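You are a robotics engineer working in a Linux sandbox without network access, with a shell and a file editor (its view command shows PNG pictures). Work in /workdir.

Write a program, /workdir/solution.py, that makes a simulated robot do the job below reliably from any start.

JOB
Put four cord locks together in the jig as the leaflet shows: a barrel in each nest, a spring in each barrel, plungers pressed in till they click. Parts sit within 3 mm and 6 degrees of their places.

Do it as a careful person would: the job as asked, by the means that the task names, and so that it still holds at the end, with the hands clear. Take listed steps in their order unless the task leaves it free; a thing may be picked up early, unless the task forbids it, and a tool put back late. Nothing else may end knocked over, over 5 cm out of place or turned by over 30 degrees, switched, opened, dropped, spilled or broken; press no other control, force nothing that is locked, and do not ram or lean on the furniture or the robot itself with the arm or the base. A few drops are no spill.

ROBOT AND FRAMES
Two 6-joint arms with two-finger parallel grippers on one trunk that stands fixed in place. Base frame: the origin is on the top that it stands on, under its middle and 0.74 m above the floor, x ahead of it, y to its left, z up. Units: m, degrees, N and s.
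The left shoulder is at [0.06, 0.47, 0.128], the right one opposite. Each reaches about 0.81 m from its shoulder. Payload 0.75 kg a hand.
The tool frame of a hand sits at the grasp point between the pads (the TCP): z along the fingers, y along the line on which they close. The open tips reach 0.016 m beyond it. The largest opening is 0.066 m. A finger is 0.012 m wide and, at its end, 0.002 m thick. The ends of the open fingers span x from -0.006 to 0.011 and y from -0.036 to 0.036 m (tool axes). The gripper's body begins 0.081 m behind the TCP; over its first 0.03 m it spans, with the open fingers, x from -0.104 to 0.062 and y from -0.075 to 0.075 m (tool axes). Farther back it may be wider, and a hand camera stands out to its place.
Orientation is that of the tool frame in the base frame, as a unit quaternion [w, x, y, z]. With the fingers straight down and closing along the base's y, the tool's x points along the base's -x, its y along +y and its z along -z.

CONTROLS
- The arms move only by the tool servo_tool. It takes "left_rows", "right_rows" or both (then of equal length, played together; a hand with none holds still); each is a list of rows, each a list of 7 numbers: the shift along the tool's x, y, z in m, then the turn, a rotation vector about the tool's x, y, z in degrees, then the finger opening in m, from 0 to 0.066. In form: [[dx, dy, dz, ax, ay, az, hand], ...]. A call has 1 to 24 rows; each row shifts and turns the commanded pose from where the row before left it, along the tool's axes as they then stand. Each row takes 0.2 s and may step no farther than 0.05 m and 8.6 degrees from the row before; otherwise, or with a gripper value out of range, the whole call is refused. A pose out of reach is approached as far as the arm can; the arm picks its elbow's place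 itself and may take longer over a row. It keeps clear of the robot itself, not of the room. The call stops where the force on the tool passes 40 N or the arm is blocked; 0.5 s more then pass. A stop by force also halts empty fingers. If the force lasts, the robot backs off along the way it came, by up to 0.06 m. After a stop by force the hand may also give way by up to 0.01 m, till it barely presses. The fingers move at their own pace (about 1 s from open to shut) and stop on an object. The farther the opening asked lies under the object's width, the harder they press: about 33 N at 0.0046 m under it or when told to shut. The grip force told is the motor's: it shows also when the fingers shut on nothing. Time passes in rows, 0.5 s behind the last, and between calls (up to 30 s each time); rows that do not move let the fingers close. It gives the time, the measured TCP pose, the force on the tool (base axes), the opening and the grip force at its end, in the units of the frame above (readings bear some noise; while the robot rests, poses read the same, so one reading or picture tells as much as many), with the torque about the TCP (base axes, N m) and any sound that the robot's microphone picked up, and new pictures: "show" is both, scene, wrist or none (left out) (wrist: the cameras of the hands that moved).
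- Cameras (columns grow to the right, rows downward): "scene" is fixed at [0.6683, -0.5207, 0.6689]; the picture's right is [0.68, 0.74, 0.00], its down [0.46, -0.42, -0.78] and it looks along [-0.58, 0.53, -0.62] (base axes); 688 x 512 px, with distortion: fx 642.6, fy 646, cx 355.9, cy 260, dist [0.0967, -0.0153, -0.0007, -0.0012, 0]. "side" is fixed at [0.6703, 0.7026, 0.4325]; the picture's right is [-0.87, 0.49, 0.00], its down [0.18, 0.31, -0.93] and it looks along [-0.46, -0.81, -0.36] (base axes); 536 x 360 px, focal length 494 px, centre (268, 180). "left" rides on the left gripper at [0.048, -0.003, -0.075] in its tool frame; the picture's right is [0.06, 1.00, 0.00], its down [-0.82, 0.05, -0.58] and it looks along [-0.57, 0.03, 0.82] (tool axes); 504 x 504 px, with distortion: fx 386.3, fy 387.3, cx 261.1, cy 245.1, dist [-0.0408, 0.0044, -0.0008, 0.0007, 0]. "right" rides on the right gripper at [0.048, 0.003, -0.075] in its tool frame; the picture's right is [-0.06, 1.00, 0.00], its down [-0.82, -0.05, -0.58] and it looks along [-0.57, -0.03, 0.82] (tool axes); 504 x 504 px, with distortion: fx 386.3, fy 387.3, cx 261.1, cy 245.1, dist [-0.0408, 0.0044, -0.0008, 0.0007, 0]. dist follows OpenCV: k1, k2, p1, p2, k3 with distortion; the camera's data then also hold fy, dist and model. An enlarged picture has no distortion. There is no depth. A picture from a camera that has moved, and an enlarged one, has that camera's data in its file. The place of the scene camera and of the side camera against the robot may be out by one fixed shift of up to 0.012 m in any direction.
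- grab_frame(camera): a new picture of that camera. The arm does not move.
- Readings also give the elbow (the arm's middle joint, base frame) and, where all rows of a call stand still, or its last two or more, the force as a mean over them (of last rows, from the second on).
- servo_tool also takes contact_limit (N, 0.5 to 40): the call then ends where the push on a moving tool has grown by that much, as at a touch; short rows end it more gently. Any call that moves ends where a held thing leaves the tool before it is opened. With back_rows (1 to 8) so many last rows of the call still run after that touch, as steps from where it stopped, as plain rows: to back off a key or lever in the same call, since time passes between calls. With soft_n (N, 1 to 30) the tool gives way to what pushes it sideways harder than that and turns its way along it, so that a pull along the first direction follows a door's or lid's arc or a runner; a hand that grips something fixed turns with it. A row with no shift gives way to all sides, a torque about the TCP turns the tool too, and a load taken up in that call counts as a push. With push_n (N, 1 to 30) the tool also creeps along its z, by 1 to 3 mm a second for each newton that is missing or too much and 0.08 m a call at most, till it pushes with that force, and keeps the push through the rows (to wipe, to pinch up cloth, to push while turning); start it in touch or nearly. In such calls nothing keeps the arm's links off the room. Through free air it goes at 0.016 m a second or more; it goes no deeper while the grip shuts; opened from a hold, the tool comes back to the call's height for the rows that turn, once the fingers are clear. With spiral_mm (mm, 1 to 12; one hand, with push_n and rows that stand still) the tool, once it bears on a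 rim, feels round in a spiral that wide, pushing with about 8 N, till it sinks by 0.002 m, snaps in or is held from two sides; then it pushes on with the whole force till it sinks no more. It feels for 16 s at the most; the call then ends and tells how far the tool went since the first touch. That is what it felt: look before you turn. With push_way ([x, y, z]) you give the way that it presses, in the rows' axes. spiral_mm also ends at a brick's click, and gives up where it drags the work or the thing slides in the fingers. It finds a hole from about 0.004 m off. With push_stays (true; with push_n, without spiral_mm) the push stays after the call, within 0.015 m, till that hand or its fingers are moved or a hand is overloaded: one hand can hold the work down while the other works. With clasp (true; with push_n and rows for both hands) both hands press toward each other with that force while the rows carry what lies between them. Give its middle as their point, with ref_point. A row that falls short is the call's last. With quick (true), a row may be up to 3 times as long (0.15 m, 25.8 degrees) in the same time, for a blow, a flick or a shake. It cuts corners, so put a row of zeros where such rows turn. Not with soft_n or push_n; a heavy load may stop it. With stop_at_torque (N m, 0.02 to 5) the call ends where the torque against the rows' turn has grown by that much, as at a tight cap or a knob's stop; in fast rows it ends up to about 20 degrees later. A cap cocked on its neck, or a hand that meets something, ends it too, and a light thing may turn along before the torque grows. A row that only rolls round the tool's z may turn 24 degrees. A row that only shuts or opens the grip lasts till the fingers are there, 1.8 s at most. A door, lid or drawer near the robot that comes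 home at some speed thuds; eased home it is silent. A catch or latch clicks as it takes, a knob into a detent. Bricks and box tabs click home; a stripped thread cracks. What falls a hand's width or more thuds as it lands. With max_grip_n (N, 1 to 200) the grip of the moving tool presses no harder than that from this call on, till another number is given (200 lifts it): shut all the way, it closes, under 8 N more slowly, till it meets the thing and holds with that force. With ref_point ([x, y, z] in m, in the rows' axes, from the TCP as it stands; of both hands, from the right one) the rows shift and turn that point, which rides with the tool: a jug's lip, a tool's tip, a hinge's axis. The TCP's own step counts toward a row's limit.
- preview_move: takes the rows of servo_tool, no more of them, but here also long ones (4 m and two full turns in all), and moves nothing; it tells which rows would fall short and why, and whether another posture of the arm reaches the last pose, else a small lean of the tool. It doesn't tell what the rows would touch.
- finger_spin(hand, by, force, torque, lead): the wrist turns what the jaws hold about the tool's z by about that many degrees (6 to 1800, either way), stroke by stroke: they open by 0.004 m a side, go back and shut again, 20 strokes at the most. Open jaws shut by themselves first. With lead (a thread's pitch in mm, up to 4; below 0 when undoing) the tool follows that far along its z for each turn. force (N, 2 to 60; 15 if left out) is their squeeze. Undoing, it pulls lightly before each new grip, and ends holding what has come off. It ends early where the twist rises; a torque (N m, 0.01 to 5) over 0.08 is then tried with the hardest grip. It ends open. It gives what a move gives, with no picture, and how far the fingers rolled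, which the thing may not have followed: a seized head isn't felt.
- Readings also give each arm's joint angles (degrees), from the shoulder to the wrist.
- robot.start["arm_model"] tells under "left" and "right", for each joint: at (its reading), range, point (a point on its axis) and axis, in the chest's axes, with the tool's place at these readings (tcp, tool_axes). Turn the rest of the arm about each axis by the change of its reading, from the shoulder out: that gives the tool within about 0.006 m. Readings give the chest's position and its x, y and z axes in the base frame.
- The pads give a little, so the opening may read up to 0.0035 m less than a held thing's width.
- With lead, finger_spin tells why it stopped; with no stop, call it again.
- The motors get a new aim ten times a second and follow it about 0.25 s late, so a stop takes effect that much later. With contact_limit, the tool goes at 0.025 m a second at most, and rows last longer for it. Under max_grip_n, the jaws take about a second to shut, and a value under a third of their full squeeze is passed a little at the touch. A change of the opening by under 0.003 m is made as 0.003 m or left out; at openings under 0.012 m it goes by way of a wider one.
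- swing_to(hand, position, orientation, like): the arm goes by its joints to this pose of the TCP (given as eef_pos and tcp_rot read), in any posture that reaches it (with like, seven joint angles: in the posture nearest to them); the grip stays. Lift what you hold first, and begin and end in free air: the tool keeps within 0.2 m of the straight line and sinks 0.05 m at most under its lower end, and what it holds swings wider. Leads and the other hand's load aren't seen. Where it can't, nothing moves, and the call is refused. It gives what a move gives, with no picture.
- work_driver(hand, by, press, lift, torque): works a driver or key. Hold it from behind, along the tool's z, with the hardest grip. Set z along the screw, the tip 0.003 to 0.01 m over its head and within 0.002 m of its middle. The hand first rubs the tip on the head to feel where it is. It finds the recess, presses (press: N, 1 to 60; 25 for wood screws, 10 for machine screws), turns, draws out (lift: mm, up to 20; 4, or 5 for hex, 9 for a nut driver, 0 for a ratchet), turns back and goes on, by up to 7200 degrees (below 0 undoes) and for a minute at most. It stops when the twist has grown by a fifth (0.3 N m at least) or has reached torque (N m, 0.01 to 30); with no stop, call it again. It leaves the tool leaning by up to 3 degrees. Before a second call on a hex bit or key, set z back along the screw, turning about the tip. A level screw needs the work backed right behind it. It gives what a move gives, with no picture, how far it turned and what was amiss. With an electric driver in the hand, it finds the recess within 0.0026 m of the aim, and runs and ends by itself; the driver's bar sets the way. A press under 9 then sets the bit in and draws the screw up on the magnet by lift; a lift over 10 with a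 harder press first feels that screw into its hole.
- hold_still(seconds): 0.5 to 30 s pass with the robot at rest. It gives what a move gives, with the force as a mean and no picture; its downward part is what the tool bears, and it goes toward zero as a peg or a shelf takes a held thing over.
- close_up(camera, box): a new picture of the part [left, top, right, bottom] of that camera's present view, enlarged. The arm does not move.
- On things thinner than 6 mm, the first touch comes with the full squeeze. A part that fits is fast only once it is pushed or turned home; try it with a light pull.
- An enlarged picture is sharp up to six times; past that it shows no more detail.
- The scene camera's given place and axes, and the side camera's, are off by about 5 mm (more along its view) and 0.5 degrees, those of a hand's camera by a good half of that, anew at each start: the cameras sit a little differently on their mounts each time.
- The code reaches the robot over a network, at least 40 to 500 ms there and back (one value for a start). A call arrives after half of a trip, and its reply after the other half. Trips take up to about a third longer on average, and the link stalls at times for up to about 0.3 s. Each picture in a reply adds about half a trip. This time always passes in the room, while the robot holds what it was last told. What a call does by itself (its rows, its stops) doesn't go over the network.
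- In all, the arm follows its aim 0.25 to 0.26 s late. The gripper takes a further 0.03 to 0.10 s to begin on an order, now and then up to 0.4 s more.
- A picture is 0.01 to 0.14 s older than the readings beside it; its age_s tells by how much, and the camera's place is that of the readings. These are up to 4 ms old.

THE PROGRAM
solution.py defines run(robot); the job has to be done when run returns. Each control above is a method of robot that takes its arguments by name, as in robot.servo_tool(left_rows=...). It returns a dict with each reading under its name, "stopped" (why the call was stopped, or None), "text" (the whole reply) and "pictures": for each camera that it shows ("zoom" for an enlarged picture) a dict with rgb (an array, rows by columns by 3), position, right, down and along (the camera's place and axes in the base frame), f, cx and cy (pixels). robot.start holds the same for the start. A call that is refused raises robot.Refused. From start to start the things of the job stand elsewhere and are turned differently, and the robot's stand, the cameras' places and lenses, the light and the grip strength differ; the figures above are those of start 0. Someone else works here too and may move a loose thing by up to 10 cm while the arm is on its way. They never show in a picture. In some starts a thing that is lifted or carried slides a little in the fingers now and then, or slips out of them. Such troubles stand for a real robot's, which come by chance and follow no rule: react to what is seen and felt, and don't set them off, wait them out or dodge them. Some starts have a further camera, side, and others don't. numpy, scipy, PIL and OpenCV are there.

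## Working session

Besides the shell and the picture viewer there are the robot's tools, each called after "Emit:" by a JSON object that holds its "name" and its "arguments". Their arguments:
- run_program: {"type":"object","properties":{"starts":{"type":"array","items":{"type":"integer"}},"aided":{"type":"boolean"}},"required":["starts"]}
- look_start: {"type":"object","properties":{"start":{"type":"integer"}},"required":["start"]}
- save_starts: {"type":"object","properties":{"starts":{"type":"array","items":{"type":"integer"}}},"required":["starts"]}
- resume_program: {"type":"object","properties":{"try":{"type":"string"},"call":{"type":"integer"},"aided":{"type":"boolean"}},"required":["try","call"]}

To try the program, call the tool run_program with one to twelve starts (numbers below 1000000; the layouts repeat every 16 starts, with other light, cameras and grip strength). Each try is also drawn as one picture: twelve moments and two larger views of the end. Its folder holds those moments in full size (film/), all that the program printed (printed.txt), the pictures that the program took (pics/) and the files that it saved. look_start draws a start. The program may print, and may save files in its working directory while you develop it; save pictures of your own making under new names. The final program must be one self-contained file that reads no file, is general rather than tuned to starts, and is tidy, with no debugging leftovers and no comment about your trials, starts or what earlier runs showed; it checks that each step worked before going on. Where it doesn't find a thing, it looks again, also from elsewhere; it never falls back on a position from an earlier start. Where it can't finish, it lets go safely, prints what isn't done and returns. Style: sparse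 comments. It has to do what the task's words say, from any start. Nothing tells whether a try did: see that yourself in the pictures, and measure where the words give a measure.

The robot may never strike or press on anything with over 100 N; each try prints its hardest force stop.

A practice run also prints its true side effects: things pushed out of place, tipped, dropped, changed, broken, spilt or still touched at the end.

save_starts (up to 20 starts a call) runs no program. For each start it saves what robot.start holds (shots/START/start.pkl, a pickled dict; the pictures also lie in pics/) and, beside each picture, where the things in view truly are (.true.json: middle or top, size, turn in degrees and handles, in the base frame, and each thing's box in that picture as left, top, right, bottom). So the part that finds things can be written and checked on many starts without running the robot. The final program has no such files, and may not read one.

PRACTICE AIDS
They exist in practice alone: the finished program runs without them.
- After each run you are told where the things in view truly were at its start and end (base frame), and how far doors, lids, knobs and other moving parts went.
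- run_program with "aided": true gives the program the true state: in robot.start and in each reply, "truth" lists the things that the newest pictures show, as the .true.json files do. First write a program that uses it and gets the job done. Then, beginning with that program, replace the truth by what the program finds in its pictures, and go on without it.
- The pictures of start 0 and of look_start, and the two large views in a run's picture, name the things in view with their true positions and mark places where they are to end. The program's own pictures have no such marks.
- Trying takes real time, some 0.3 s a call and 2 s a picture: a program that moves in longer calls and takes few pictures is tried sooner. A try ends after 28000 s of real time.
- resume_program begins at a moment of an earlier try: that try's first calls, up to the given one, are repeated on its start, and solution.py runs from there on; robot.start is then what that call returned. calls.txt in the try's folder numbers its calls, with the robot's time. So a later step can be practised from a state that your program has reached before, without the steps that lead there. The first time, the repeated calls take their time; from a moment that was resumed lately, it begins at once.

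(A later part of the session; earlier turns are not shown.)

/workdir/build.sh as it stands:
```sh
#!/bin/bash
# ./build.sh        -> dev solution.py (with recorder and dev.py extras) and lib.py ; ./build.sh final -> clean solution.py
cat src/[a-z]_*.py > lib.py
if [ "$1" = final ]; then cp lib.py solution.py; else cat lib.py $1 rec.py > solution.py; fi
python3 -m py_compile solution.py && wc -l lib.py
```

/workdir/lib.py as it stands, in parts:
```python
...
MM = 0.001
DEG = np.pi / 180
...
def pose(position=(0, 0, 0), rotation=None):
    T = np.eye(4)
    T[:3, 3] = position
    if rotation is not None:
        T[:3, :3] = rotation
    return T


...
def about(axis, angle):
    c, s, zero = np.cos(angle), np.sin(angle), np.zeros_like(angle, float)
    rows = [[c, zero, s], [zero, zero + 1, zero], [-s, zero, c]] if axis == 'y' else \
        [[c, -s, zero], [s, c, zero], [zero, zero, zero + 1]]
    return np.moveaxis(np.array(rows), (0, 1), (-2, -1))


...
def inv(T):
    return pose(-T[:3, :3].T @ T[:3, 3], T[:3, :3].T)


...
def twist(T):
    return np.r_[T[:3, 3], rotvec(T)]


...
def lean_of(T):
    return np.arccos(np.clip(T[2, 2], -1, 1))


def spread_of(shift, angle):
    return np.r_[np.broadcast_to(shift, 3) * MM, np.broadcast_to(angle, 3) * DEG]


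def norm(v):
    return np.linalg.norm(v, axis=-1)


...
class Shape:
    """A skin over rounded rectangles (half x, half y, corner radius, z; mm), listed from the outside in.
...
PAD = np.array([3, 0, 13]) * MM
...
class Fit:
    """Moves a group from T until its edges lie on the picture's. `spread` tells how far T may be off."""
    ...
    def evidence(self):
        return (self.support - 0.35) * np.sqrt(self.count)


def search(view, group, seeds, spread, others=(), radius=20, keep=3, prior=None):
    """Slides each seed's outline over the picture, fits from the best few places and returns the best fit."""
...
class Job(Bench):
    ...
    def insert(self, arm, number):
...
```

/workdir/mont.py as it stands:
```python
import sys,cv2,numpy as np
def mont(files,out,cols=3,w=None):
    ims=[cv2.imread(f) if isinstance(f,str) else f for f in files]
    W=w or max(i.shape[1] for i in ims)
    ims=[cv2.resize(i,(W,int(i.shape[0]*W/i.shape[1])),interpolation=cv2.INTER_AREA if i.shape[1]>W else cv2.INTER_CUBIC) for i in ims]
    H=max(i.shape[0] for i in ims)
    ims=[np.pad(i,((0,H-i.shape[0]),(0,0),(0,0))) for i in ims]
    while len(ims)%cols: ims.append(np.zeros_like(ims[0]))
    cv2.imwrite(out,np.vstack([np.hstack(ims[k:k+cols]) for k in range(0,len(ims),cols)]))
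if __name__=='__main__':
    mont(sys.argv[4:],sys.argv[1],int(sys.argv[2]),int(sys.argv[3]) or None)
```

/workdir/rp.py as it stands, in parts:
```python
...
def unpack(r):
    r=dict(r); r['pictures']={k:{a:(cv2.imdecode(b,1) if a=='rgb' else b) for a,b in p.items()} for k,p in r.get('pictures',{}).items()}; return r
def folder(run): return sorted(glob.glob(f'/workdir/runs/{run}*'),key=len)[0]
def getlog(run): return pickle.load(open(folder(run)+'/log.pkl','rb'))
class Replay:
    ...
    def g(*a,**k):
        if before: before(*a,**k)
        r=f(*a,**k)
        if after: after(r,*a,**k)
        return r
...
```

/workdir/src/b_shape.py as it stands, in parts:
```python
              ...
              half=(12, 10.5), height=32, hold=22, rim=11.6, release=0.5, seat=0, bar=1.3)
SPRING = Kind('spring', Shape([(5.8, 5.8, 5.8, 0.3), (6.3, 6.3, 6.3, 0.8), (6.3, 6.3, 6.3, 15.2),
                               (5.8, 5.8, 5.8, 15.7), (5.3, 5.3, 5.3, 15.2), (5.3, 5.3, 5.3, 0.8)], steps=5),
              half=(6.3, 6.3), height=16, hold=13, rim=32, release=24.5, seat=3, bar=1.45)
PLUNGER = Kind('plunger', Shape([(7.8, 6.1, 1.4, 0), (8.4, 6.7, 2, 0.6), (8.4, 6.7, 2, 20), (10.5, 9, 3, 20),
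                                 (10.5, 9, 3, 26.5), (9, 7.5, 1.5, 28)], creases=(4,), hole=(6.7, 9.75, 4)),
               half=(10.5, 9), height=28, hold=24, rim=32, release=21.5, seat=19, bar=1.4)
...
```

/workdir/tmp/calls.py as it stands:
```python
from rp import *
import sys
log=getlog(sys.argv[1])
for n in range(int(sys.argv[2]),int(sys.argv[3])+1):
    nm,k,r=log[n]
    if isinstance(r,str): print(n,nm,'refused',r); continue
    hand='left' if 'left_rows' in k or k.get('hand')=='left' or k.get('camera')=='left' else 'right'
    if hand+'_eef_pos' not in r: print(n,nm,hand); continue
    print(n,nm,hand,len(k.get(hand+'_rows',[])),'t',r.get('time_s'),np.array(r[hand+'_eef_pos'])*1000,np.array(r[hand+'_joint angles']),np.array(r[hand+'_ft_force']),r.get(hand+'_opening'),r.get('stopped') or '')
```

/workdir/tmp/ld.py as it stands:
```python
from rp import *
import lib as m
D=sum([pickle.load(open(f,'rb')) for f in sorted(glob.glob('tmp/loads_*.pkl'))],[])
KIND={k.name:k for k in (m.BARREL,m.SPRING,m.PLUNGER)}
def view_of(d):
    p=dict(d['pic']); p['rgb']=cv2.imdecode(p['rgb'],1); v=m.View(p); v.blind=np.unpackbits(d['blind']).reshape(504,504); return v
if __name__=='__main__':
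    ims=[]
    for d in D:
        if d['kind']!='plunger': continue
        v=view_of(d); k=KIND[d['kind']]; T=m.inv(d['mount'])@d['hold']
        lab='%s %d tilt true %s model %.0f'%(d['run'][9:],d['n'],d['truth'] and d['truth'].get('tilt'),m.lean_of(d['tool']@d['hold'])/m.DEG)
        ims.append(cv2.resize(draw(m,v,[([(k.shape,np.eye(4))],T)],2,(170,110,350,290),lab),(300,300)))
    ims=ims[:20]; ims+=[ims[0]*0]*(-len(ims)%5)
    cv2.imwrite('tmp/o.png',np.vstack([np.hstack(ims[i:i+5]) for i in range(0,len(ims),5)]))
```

View /workdir/tmp/o.png

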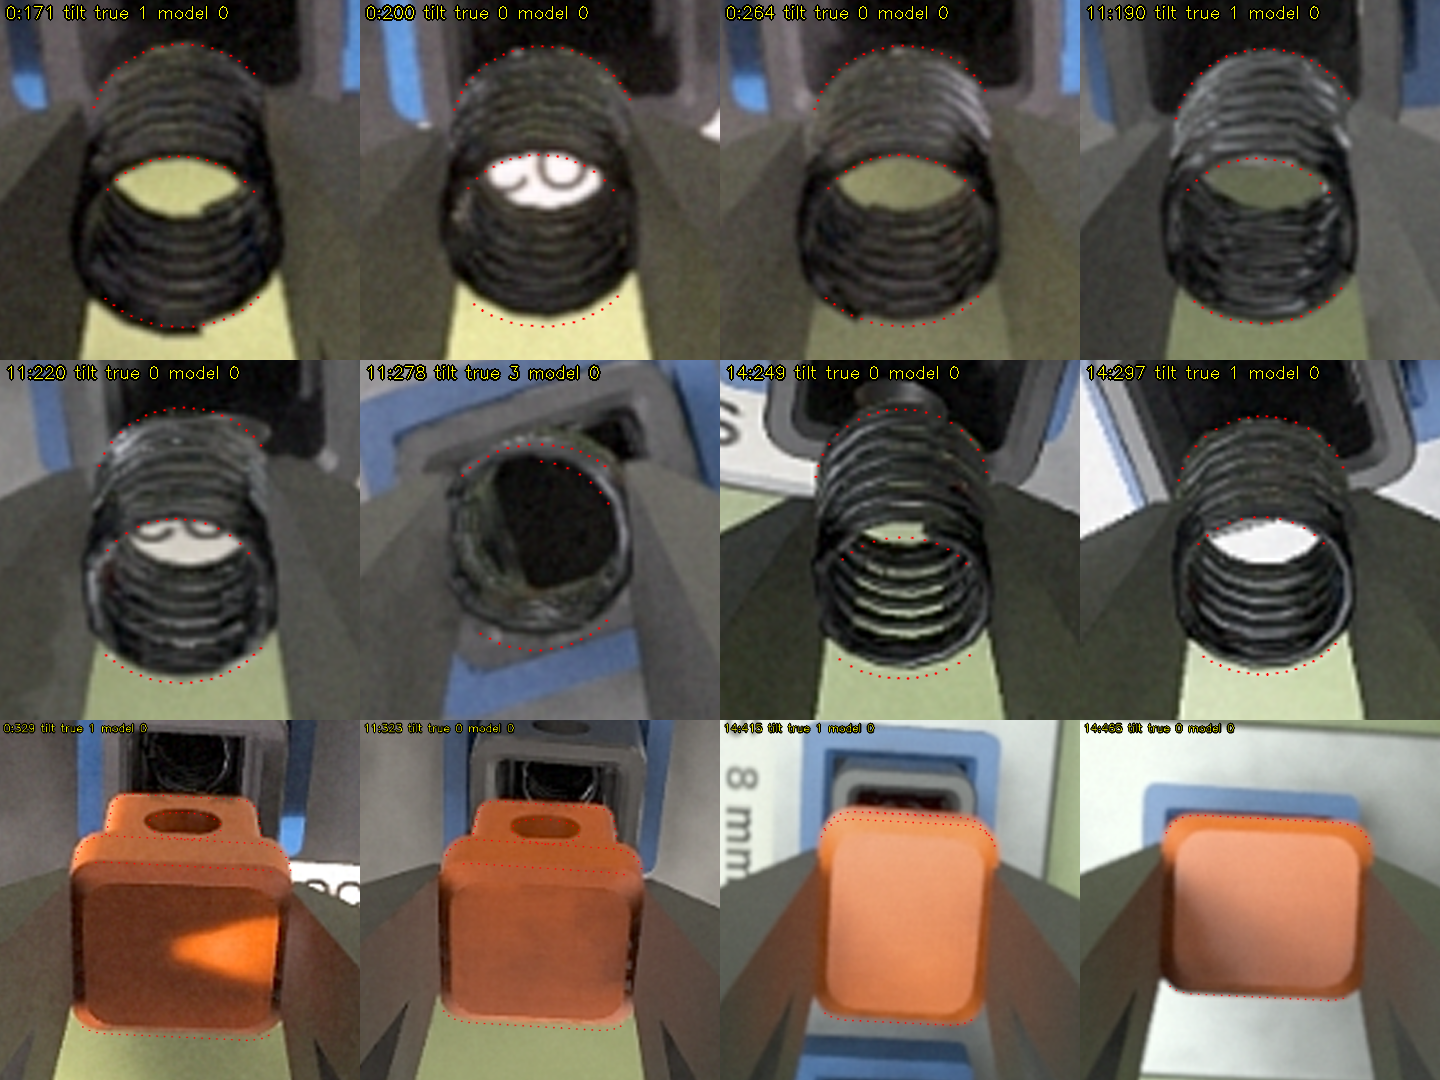

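```bash
cd /workdir && cat > tmp/ld2.py <<'E'
import sys; sys.path.insert(0,'tmp')
from ld import *
from lib import *
from multiprocessing import Pool
KIND['plunger'].shape=Shape([(7.8, 6.1, 1.4, 0), (8.4, 6.7, 2, 0.6), (8.4, 6.7, 2, 20), (10.5, 9, 3, 20),(10.5, 9, 3, 26.5), (9, 7.5, 1.5, 28)], creases=eval(sys.argv[1]), hole=(6.7, 9.75, 4))
lo,hi=eval(sys.argv[2])
KIND['spring'].shape=Shape([(5.8, 5.8, 5.8, lo), (6.3, 6.3, 6.3, lo+.5), (6.3, 6.3, 6.3, hi-.5),(5.8, 5.8, 5.8, hi), (5.3, 5.3, 5.3, hi-.5), (5.3, 5.3, 5.3, lo+.5)], steps=5,creases=(5,))
A,B=eval(sys.argv[3])
def see(view,kind,mount,hold):
    pad = inv(mount) @ pose(PAD)
    group = [(kind.shape, pose(-PAD) @ hold)]
    fit = Fit(view, group, pad, spread_of((1.5, 0.7, 1.0), (0.7, 0.8, 0.7)))
    slid = [search(view, group, [pad @ pose((0, 0, slide), about('y', tilt)) for slide in (-2*MM,2*MM,6*MM)], spread_of((4, 0.7, 4), (1, 12 if tilt else 1, 1)), radius=30, keep=2,prior=pad) for tilt in np.arange(-24,25,6) * DEG]
    def worth(f):
        t=twist(inv(pad)@f.T); return f.evidence()-A*norm(t[:3])/MM-B*abs(t[4])/DEG
    best=max([fit,*filter(None,slid)],key=worth)
    return best,mount@best.T@group[0][1]
def one(d):
    v=view_of(d); k=KIND[d['kind']]; rng=np.random.default_rng(d['n'])
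    f,h0=see(v,k,d['mount'],d['hold'])
    def err(h,ref): 
        e=inv(ref)@h; return np.r_[norm(e[:2,3])/MM,abs(e[2,3])/MM,lean_of(e)/DEG].round(1)
    out=[err(h0,d['hold'])]
    for sl,pi in ((3,0),(1,6),(4,-12)):
        P=pose(PAD)@pose((rng.normal()*1.5*MM,0,-sl*MM),about('y',pi*DEG*rng.choice([-1,1])))@pose(-PAD)
        out.append(err(see(v,k,d['mount'],P@h0)[1],h0))
    return d['kind'],'%s:%d'%(d['run'][9:],d['n']),f.support,np.array(out)
good=[];last=None
for d in D:
    if not (last and last['run']==d['run'] and d['n']-last['n']<16): good.append(d)
    last=d
good=[d for d in good if d['kind']!='barrel' and not (d['run']=='011_start0' and 330<d['n']<450)]
R=Pool(2).map(one,good)
for kind in ('spring','plunger'):
    E=np.array([r[3] for r in R if r[0]==kind]); print(kind,'sup',np.percentile([r[2] for r in R if r[0]==kind],[0,50]),'mean',E.mean(0).round(1).tolist(),'max',E.max(0).tolist())
if len(sys.argv)>4:
    for r in R: print(r[0],r[1],round(r[2],2),r[3].tolist())
E
export OMP_NUM_THREADS=1 OPENBLAS_NUM_THREADS=1; for a in "4, 0.3,15.7 0.15,0.08" "4,5 0.7,15.3 0.15,0.08" "5, 1,15 0.15,0.08" "4,5 0.7,15.3 0.3,0.15"; do echo $a; ./py tmp/ld2.py $a; done; ./py tmp/ld2.py 4,5 0.7,15 0.2,0.1 v
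```

```text
4, 0.3,15.7 0.15,0.08
spring sup [0.62 0.78] mean [[0.7, 1.4, 1.8], [0.3, 0.7, 0.4], [0.4, 0.5, 2.8], [1.6, 2.2, 9.2]] max [[1.2, 3.0, 4.2], [1.3, 2.8, 2.7], [3.3, 1.6, 13.5], [5.4, 4.2, 19.8]]
plunger sup [0.65 0.76] mean [[0.5, 0.3, 0.3], [0.2, 0.2, 0.6], [0.5, 0.4, 1.1], [2.2, 1.2, 4.3]] max [[1.2, 0.7, 0.8], [1.9, 2.1, 6.1], [2.7, 2.2, 6.1], [9.0, 6.8, 17.8]]
4,5 0.7,15.3 0.15,0.08
spring sup [0.72 0.79] mean [[0.7, 1.3, 0.7], [0.2, 0.7, 0.8], [0.2, 0.4, 1.5], [1.0, 0.9, 4.8]] max [[2.5, 3.0, 2.6], [0.7, 2.7, 4.3], [1.0, 1.6, 6.1], [4.0, 2.6, 17.2]]
plunger sup [0.64 0.69] mean [[0.6, 0.4, 0.5], [0.1, 0.4, 0.2], [0.0, 0.0, 0.1], [0.1, 0.2, 0.1]] max [[1.2, 0.7, 1.2], [0.8, 2.4, 0.5], [0.1, 0.2, 0.2], [0.6, 2.2, 0.4]]
5, 1,15 0.15,0.08
spring sup [0.7  0.81] mean [[0.7, 1.3, 1.1], [0.4, 0.5, 0.5], [0.4, 0.5, 1.6], [0.8, 1.0, 6.6]] max [[1.3, 2.6, 3.5], [2.3, 3.0, 3.6], [2.3, 2.7, 6.0], [2.9, 4.5, 18.8]]
plunger sup [0.65 0.69] mean [[0.5, 0.4, 0.4], [0.1, 0.3, 0.2], [0.1, 0.1, 0.2], [2.1, 0.8, 5.2]] max [[1.2, 0.7, 0.9], [0.8, 2.4, 1.7], [0.7, 0.4, 1.5], [6.4, 3.3, 13.6]]
4,5 0.7,15.3 0.3,0.15
spring sup [0.69 0.79] mean [[0.7, 1.3, 0.7], [0.3, 1.0, 0.8], [0.5, 0.5, 2.2], [2.9, 3.2, 11.1]] max [[2.5, 3.0, 2.6], [1.1, 2.9, 4.3], [2.6, 2.3, 5.9], [5.8, 4.8, 12.8]]
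plunger sup [0.64 0.69] mean [[0.6, 0.4, 0.5], [0.2, 0.6, 0.2], [0.2, 0.1, 0.5], [2.3, 1.4, 5.2]] max [[1.2, 0.7, 1.1], [0.9, 2.4, 0.5], [1.9, 0.3, 5.1], [9.2, 5.3, 18.3]]
spring sup [0.71 0.79] mean [[0.6, 1.2, 0.9], [0.4, 0.8, 0.6], [0.6, 0.7, 2.1], [0.8, 1.5, 4.7]] max [[1.1, 2.4, 3.9], [2.9, 4.8, 2.6], [2.6, 2.7, 6.0], [3.6, 4.7, 21.3]]
plunger sup [0.64 0.69] mean [[0.6, 0.4, 0.5], [0.1, 0.4, 0.2], [0.0, 0.0, 0.1], [0.1, 0.4, 0.2]] max [[1.2, 0.7, 1.2], [0.8, 2.4, 0.5], [0.1, 0.2, 0.2], [0.6, 2.2, 0.6]]
spring 0:171 0.77 [[0.9, 1.3, 3.9], [2.9, 4.8, 1.0], [2.3, 2.7, 4.2], [1.7, 4.5, 12.1]]
spring 0:200 0.73 [[0.1, 0.3, 0.1], [0.4, 1.1, 1.7], [0.2, 1.0, 1.9], [0.4, 1.1, 1.8]]
spring 0:236 0.86 [[0.8, 2.4, 0.3], [0.6, 1.5, 2.6], [0.1, 0.3, 0.1], [0.7, 1.5, 2.6]]
spring 0:264 0.73 [[0.5, 1.4, 0.5], [0.2, 0.3, 0.3], [0.5, 0.8, 6.0], [0.7, 0.6, 12.9]]
plunger 0:292 0.72 [[0.5, 0.2, 0.2], [0.6, 2.2, 0.5], [0.0, 0.0, 0.1], [0.6, 2.2, 0.6]]
plunger 0:329 0.68 [[0.3, 0.6, 0.4], [0.0, 0.0, 0.1], [0.0, 0.0, 0.1], [0.0, 0.0, 0.1]]
plunger 0:499 0.77 [[0.3, 0.4, 0.7], [0.0, 0.1, 0.1], [0.0, 0.1, 0.1], [0.0, 0.0, 0.1]]
plunger 0:534 0.72 [[1.2, 0.7, 0.2], [0.0, 0.0, 0.1], [0.0, 0.0, 0.1], [0.1, 0.1, 0.1]]
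spring 11:190 0.87 [[0.9, 1.9, 0.2], [0.1, 0.3, 0.1], [0.1, 0.1, 0.1], [0.2, 0.3, 0.2]]
spring 11:220 0.79 [[0.5, 0.7, 1.0], [0.2, 0.4, 0.1], [0.2, 0.5, 1.0], [3.6, 2.3, 21.3]]
spring 11:249 0.83 [[1.1, 2.2, 0.2], [0.1, 0.2, 0.1], [0.1, 0.1, 0.2], [0.2, 0.3, 0.1]]
spring 11:278 0.71 [[0.7, 1.7, 0.5], [0.2, 0.1, 0.6], [2.6, 0.8, 5.8], [0.3, 4.7, 4.7]]
plunger 11:323 0.7 [[0.5, 0.0, 0.4], [0.0, 0.1, 0.1], [0.0, 0.0, 0.1], [0.0, 0.1, 0.1]]
plunger 11:373 0.68 [[0.4, 0.4, 0.3], [0.8, 2.4, 0.4], [0.1, 0.2, 0.1], [0.6, 2.2, 0.4]]
plunger 11:410 0.67 [[0.4, 0.6, 0.3], [0.1, 0.2, 0.1], [0.1, 0.2, 0.2], [0.1, 0.2, 0.1]]
plunger 11:451 0.83 [[0.6, 0.4, 0.3], [0.1, 0.0, 0.1], [0.0, 0.0, 0.1], [0.0, 0.0, 0.1]]
spring 14:180 0.92 [[0.3, 0.2, 1.7], [0.1, 0.2, 0.0], [0.0, 0.1, 0.1], [0.2, 0.3, 0.0]]
spring 14:208 0.91 [[1.1, 1.3, 0.2], [0.2, 0.4, 0.1], [0.1, 0.2, 0.1], [0.3, 0.5, 0.1]]
spring 14:249 0.75 [[0.5, 0.1, 0.4], [0.1, 0.2, 0.2], [0.2, 0.2, 0.2], [0.9, 1.3, 0.7]]
spring 14:297 0.79 [[0.2, 0.7, 1.6], [0.2, 0.4, 0.1], [0.9, 1.6, 5.8], [0.3, 0.6, 0.1]]
plunger 14:339 0.64 [[0.3, 0.2, 0.8], [0.0, 0.0, 0.1], [0.0, 0.0, 0.1], [0.0, 0.0, 0.1]]
plunger 14:379 0.64 [[0.9, 0.1, 0.8], [0.0, 0.0, 0.1], [0.0, 0.0, 0.1], [0.0, 0.0, 0.1]]
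plunger 14:415 0.66 [[0.8, 0.7, 0.5], [0.0, 0.0, 0.1], [0.0, 0.0, 0.0], [0.0, 0.1, 0.0]]
plunger 14:465 0.83 [[0.7, 0.6, 1.2], [0.0, 0.1, 0.0], [0.0, 0.1, 0.1], [0.0, 0.1, 0.1]]
```

```bash
cd /workdir && python3 - <<'E'
p='src/b_shape.py'; s=open(p).read()
s=s.replace("""Shape([(5.8, 5.8, 5.8, 0.3), (6.3, 6.3, 6.3, 0.8), (6.3, 6.3, 6.3, 15.2),
                               (5.8, 5.8, 5.8, 15.7), (5.3, 5.3, 5.3, 15.2), (5.3, 5.3, 5.3, 0.8)], steps=5),""",
"""Shape([(5.8, 5.8, 5.8, 0.7), (6.3, 6.3, 6.3, 1.2), (6.3, 6.3, 6.3, 14.8), (5.8, 5.8, 5.8, 15.3),
                               (5.3, 5.3, 5.3, 14.8), (5.3, 5.3, 5.3, 1.2)], steps=5, creases=(5,)),""")
s=s.replace("(9, 7.5, 1.5, 28)], creases=(4,)","(9, 7.5, 1.5, 28)], creases=(4, 5)")
open(p,'w').write(s)
E
./build.sh
cat tmp/ev1.py | head -40; cat tmp/ev2.py | head -30; grep -B14 "did not go in" runs/011_start11/notes.txt | cut -c1-120 | head -48
```

```text
1264 lib.py
from rp import *
import lib as m,sys
D=pickle.load(open('tmp/views.pkl','rb'))[int(sys.argv[1])::2]
R=[];miss=[]
t0=time.time()
for i,d in enumerate(D):
    v=m.View(d['pic']); v.blind=d['blind']; v.pose=d['final']
    T=[(t['name'].split()[-1],np.array(t['centre']),t['yaw']) for t in d['truth'] if t['name'].split()[-1] in('barrel','spring','plunger')]
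    got=set(); taken=np.zeros_like(v.blind)
    for n in m.NESTS: taken|=m.silhouette(v,m.NEST,m.inv(v.pose)@d['jig']@n)
    for p in m.find_parts(v,taken):
        j=int(np.argmin([m.norm(p.middle[:2]-t[1][:2]) for t in T])); e=m.norm(p.middle[:2]-T[j][1][:2])
        lab=T[j][0] if e<0.012 else ('near' if e<0.025 else 'none')
        if lab==p.kind.name: got.add(j)
        R.append(dict(run=d['run'],n=d['n'],kind=p.kind.name,lab=lab,sup=p.support,st=p.standing,e=e,dist=p.distance,T=m.inv(v.pose)@p.T,mid=p.middle))
    for j,t in enumerate(T):
        p=m.apply(m.inv(v.pose),[t[1]]); px=v.project(p)
        if j not in got and p[0,2]>0 and v.sees(px,25)[0] and m.norm(p)[0]<0.43: miss.append((d['run'],d['n'],t[0],px[0].round(),round(float(m.norm(p)[0]),2)))
print(time.time()-t0,len(D),len(R)); pickle.dump((R,miss),open(f'tmp/ev{sys.argv[1]}.pkl','wb'))
from rp import *
import collections, lib as m
R=[];M=[]
for i in (0,1):
    r,ms=pickle.load(open(f'tmp/ev{i}.pkl','rb')); R+=r; M+=ms
print(collections.Counter(x[2] for x in M)); print(sorted(collections.Counter((x['kind'],x['lab'],bool(x['st'])) for x in R).items()))
D={(d['run'],d['n']):d for d in pickle.load(open('tmp/views.pkl','rb'))}
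ims=[]
for x in R:
    if x['kind']!=x['lab'] or not x['st']:
        v=m.View(D[x['run'],x['n']]['pic']); k=getattr(m,x['kind'].upper())
        ims.append(cv2.resize(draw(m,v,[([(k.shape,np.eye(4))],x['T'])],3,'auto',''),(150,150))); cv2.putText(ims[-1],'%s %.2f %.2f'%(x['kind'][:3],x['sup'],x['dist']),(2,12),0,0.45,(0,255,255))
print(len(ims)); mont(ims[:60],'tmp/o.png',10,150)
   lower 24.5 0.0 [ 6.93 -0.47 -0.03 -0.    0.26] [ 1.7 -0.2  6.9] False
   lower 20.2 0.0 [ 5.4   0.39  0.12  0.02 -0.1 ] [ 2.  -0.6  6.8] False
   lower 16.2 -0.2 [ 4.72 -0.5   0.23 -0.08 -0.24] [1.5 1.9 6.8] False
   lower 12.2 -0.2 [ 3.31  0.26 -0.06 -0.15  0.02] [2.9 0.8 7.7] False
   lower 8.2 -0.2 [ 2.38  0.19  0.01 -0.13  0.22] [1.3 0.7 6.5] False
   lower 4.2 -0.3 [ 1.56 -0.3  -0.   -0.1   0.18] [1.1 1.4 7.1] False
   lower -0.2 -0.2 [ 0.54  0.02 -0.24  0.09 -0.59] [-0.9  0.8  6.4] False
grip barrel 0.0232 0.024 15.9346 [-0.42  0.17 -0.32  0.13 -0.08  0.57]
   load 0.8165 [-0.16 -0.01 -0.04 -0.03  0.07  0.26] 0.8157 [-0.16 -0.01 -0.03 -0.01  0.08  0.31]
   lower 18.1 0.0 [ 5.08 -0.23  0.19 -0.01  0.03] [ 9.1 35.6  0.9] False
   lower 16.4 -3.9 [ 5.    0.32 -0.49 -0.11 -0.03] [ 9.6 35.4  1.3] False
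   lower 18.2 -3.1 [ 5.88 -0.26 -0.37 -0.12 -0.11] [ 1.5  2.5 -3.9] False
   lower 28.2 1.2 [ 8.58  0.26 -0.64 -0.2  -0.65] [ -7.1 -24.5  -5.5] False
insert barrel 3 28.6684 16.2335
TROUBLE the barrel did not go in
   load 0.8115 [-0.02  0.04  0.02 -0.24 -0.04  0.07] 0.8131 [-0.03  0.05  0.03 -0.33 -0.04  0.07]
   lower 20.2 0.0 [ 5.71 -0.01  0.16 -0.05  0.07] [ 6.1 24.4  0.4] False
   lower 16.2 2.0 [ 4.59 -0.55  0.29  0.07  0.05] [ 8.2 31.6  1.4] False
   lower 11.3 0.5 [ 3.71 -0.3   0.08  0.19 -0.04] [ 8.8 33.6  1.2] False
   lower 9.1 -1.9 [ 2.81  0.38 -0.16  0.09  0.01] [ 8.2 34.5  0.8] False
   lower 7.9 -1.6 [ 2.48 -0.25 -0.36 -0.01 -0.18] [ 6.1 26.9 -0.2] False
   lower 13.4 -0.3 [ 3.25  0.9  -0.58 -0.12 -0.27] [ -3.8 -11.9  -5.4] False
insert barrel 3 13.8561 16.274
TROUBLE the barrel did not go in
--
   lower 9.7 0.2 [ 5.3   1.34 -0.37  0.28  0.35] [-0.7  3.2  6.2] False
   lower 6.8 -0.4 [ 2.53 -0.31  0.29  0.24  0.13] [-2.2  2.   6.6] False
   lower 0.7 0.7 [-1.1   0.17  0.   -0.3   0.03] [ 1.1 -3.6  4. ] False
grip spring 0.0112 0.0126 23.8333 [ 1.02 -0.14  1.2  -0.    0.3  -0.03]
   load 0.6593 [ 0.2  -0.12  0.88 -0.02  0.09 -0.01] 0.756 [ 1.22  0.03 -0.27 -0.17 14.42 -0.07]
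   load 0.6259 [-0.32  0.07  0.45  0.04  0.09  0.01] 0.8864 [ -1.87  -0.14   2.62  -0.   -10.62  -0.01]
   load 0.8454 [-0.17 -0.01  0.33  0.03  0.09  0.01] 0.8599 [-0.53  0.    0.97  0.12  0.42  0.04]
   lower 15.3 0.0 [ 4.36 -0.11  0.2  -0.12  0.02] [ 7.3 27.8  0.4] False
   lower 14.4 -0.2 [ 3.97  0.21 -0.12 -0.06 -0.06] [ 7.  23.5  0.3] False
   lower 11.9 1.4 [ 3.   -0.71  0.08 -0.07  0.08] [ 7.  24.  -0.1] False
   lower 11.7 1.4 [ 3.07  0.4  -0.25 -0.01  0.01] [ 7.5 26.2  1.7] False
   lower 10.5 3.8 [ 3.05 -0.98 -0.02 -0.05  0.04] [-1.1 -7.3 -6.4] False
   lower 11.0 5.0 [ 3.27 -0.78 -0.   -0.07 -0.08] [ 0.4 -1.1 -2.7] False
insert spring 3 35.4658 19.6717
TROUBLE the spring did not go in
--
fill plunger 0 [1.16 0.79 0.38 0.47]
   lower 19.1 0.0 [ 0.03 -0.63  0.24 -0.17 -0.17] [ 0.1 -1.8  6.7] False
   lower 15.4 0.7 [ 0.09  0.03  0.11 -0.08 -0.31] [ 0.6 -2.7  7.1] False
   lower 11.3 1.0 [-0.07  0.44 -0.36  0.1   0.13] [ 0.4 -2.8  7.1] False
   lower 7.5 0.9 [-0.1   0.2  -0.14 -0.02  0.09] [ 0.5 -2.1  7.6] False
   lower 3.8 1.1 [-0.22  0.03 -0.14 -0.04  0.07] [ 1.8 -2.4  6.3] False
   lower -0.3 1.4 [ 0.27  0.97 -0.16  0.04  0.03] [ 1.2 -0.6  6.7] False
```

```bash
cd /workdir && ./py tmp/calls.py 011_start11 148 152; ./py tmp/calls.py 011_start11 284 286;  ./py tmp/calls.py 011_start11 324 328; ./py tmp/calls.py 011_start5 120 140 | cut -c1-150; ls runs/011_start5/pics | sed -n '30,60p' | tr '\n' ' '
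```

```text
148 servo_tool right 6 t 283.0 [130.1  96.8  74.3] [76.4 53.8  0.  35.1 19.  93.9 74.1] [ 3.6 12.2  3. ] 0.0232 
149 servo_tool right 2 t 284.2 [129.3  95.3  67.9] [76.5 53.9  0.  36.2 19.1 93.3 73.8] [ 9.1 35.6  0.9] 0.0232 
150 servo_tool right 2 t 285.4 [128.9  95.9  66.2] [76.5 52.9  0.  38.5 19.1 91.3 73.4] [ 9.6 35.4  1.3] 0.0232 
151 servo_tool right 2 t 286.6 [128.5  95.3  68. ] [76.5 52.8  0.  38.3 19.1 91.6 73.3] [ 1.5  2.5 -3.9] 0.0232 
152 servo_tool right 2 t 287.8 [128.6  95.7  78. ] [76.5 52.7  0.  36.6 19.1 93.1 73.3] [ -7.1 -24.5  -5.5] 0.0232 
284 servo_tool right 2 t 534.2 [132.9  93.4  83.8] [74.8 48.   0.  45.1 22.9 87.1 85.9] [ 7.3 27.8  0.4] 0.0112 
285 servo_tool right 2 t 535.4 [133.1  93.7  82.9] [74.8 47.7  0.  45.9 22.9 86.2 85.6] [ 7.  23.5  0.3] 0.0112 
286 servo_tool right 2 t 536.7 [133.   92.8  80.4] [74.8 47.7  0.  46.4 22.9 85.9 85.4] [ 7.  24.  -0.1] 0.0112 
324 servo_tool left 5 t 603.3 [130.8 -71.   87. ] [83.4 43.7  0.  49.6 -2.4 87.9 82.9] [-0.2 -1.3 -1.3] 0.0199 
325 servo_tool left 2 t 604.5 [130.8 -71.7  87.3] [83.5 43.7  0.  49.6 -2.5 87.7 82.9] [  2.4 -12.8  -1.4] 0.0199 
326 servo_tool left 2 t 605.8 [130.6 -72.2  86.5] [83.5 43.6  0.  49.8 -2.5 87.4 82.9] [  3.5 -24.7   2.9] 0.0199 
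327 servo_tool left 2 t 607.0 [130.8 -72.1  84.7] [83.5 43.6  0.  50.2 -2.5 87.  82.9] [  2.5 -25.7   3.8] 0.0199 
328 servo_tool left 2 t 608.2 [130.8 -72.1  83.2] [83.5 43.6  0.  50.6 -2.5 86.6 82.9] [  3.7 -24.1   3.2] 0.0199 
120 servo_tool left 2 t 254.7 [117.6   7.4  67.2] [82.1 29.9  0.  78.2  1.9 77.8 -7.7] [ 1.  -3.2  5.7] 0.02 
121 servo_tool left 2 t 255.7 [117.4   8.1  63.8] [82.1 30.2  0.  78.2  1.9 77.8 -7.7] [-0.9  8.5  0.6] 0.02 
122 servo_tool left 2 t 256.6 [117.7   7.3  61.9] [82.1 30.4  0.  78.2  1.9 77.4 -7.7] [-1.   1.4  3.9] 0.02 
123 servo_tool left 2 t 257.6 [117.7   6.9  60.8] [82.1 30.5  0.  78.4  1.9 77.1 -7.7] [-0.2 -2.   5.6] 0.02 
124 servo_tool left 2 t 258.6 [118.8   7.7  57.6] [82.  30.6  0.  78.9  1.9 76.5 -7.8] [-0.7 -2.6  4.4] 0.02 
125 servo_tool left 2 t 259.5 [118.8   7.   55.3] [82.  30.8  0.  78.9  1.9 76.2 -7.8] [ 0.  -1.9  4.3] 0.02 
126 servo_tool left 2 t 260.5 [118.9   7.   52.2] [82.  31.1  0.  79.1  1.7 75.8 -7.7] [-0.3 -1.8  5.4] 0.02 
127 servo_tool left 2 t 261.5 [118.8   7.1  49.4] [82.1 31.4  0.  79.2  1.6 75.6 -7.7] [1.  0.4 4.4] 0.02 
128 servo_tool left 2 t 262.4 [118.9   7.   47.4] [82.1 31.5  0.  79.3  1.6 75.4 -7.6] [ 1.  -0.4  4.9] 0.02 
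129 servo_tool left 2 t 263.4 [118.9   7.   47.3] [82.1 31.5  0.  79.3  1.6 75.4 -7.6] [ 0.3 -1.6 -2.3] 0.02 
130 servo_tool left 2 t 264.6 [118.6   6.9  46.6] [82.1 31.5  0.  79.4  1.7 75.2 -7.6] [  1.2 -11.8  -0.2] 0.0328 
131 servo_tool left 8 t 266.7 [118.7   7.   73.4] [82.1 29.8  0.  77.   1.7 79.3 -7.6] [  1.8 -10.8   0.4] 0.0328 
132 grab_frame left
133 servo_tool left 24 t 273.3 [ 11.2 188.6 119.8] [  91.4    4.4    0.   109.6   12.1   88.2 -126.4] [  0.8 -12.7   1. ] 0.0328 
134 servo_tool left 9 t 275.7 [-12.6 289.9  79.3] [  99.    -8.7    0.   133.7   12.9   76.3 -161.2] [ 0.5 -1.8 -0.7] 0.0328 
135 grab_frame left
136 servo_tool left 8 t 279.1 [-12.6 289.6 109. ] [  99.1  -12.     0.   130.5   12.6   82.8 -159.9] [-0.9 -1.4 -1.9] 0.0328 
137 servo_tool left 2 t 280.3 [-13.1 289.7 109.1] [  99.1  -12.     0.   130.5   12.7   82.8 -160. ] [-1.  -1.7  0.5] 0.036 
138 servo_tool left 22 t 285.3 [140.3 332.9  80.8] [  35.5  -12.7    0.   140.5   19.3   79.3 -157. ] [ 3.1 -1.  -3.8] 0.036 
139 grab_frame left
140 servo_tool left 8 t 288.9 [140.7 333.  110.1] [  35.6  -16.5    0.   137.2   18.9   86.1 -155.1] [ 4.4 -4.3 -1. ] 0.036 
037_right.png 040_right.json 040_right.png 042_right.json 042_right.png 045_right.json 045_right.png 047_right.json 047_right.png 052_right.json 052_right.png 058_right.json 058_right.png 066_left.json 066_left.png 081_left.json 081_left.png 098_left.json 098_left.png 102_left.json 102_left.png 106_left.json 106_left.png 109_left.json 109_left.png 113_left.json 113_left.png 118_left.json 118_left.png 122_left.json 122_left.png 
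```

```bash
cd /workdir && cat > tmp/pics.py <<'E'
from rp import *
import sys
ims=[]
for key in sys.argv[1:]:
    run,ns=key.split(':'); log=getlog(run)
    for n in ns.split(','):
        im=list(unpack(log[int(n)][2])['pictures'].values())[0]['rgb'][...,::-1]; im=cv2.resize((255*(im/255.)**0.8).astype(np.uint8),(400,400)); cv2.putText(im,run[4:]+':'+n,(5,15),0,0.5,(0,255,255)); ims.append(im)
w=min(4,len(ims)); ims+=[ims[0]*0]*(-len(ims)%w)
cv2.imwrite('tmp/o.png',np.vstack([np.hstack(ims[i:i+w]) for i in range(0,len(ims),w)]))
E
./py tmp/pics.py 011_start5:135,139 011_start1:144,148 011_start11:$(./py -c "
from rp import *
log=getlog('011_start11'); g=[n for n,(a,b,c) in enumerate(log) if a=='grab_frame' and 190<n<320]
print(','.join(str(b) for a,b in zip(g,g[1:]) if b-a==2 and b not in (280,282)).split(',',4)[0]+',',end='')")323 011_start14:$(./py -c "
from rp import *
log=getlog('011_start14'); g=[n for n,(a,b,c) in enumerate(log) if a=='grab_frame' and 180<n<335]
print(','.join([str(b) for a,b in zip(g,g[1:]) if b-a==2][:2]))")
```

```text
(no output)
```

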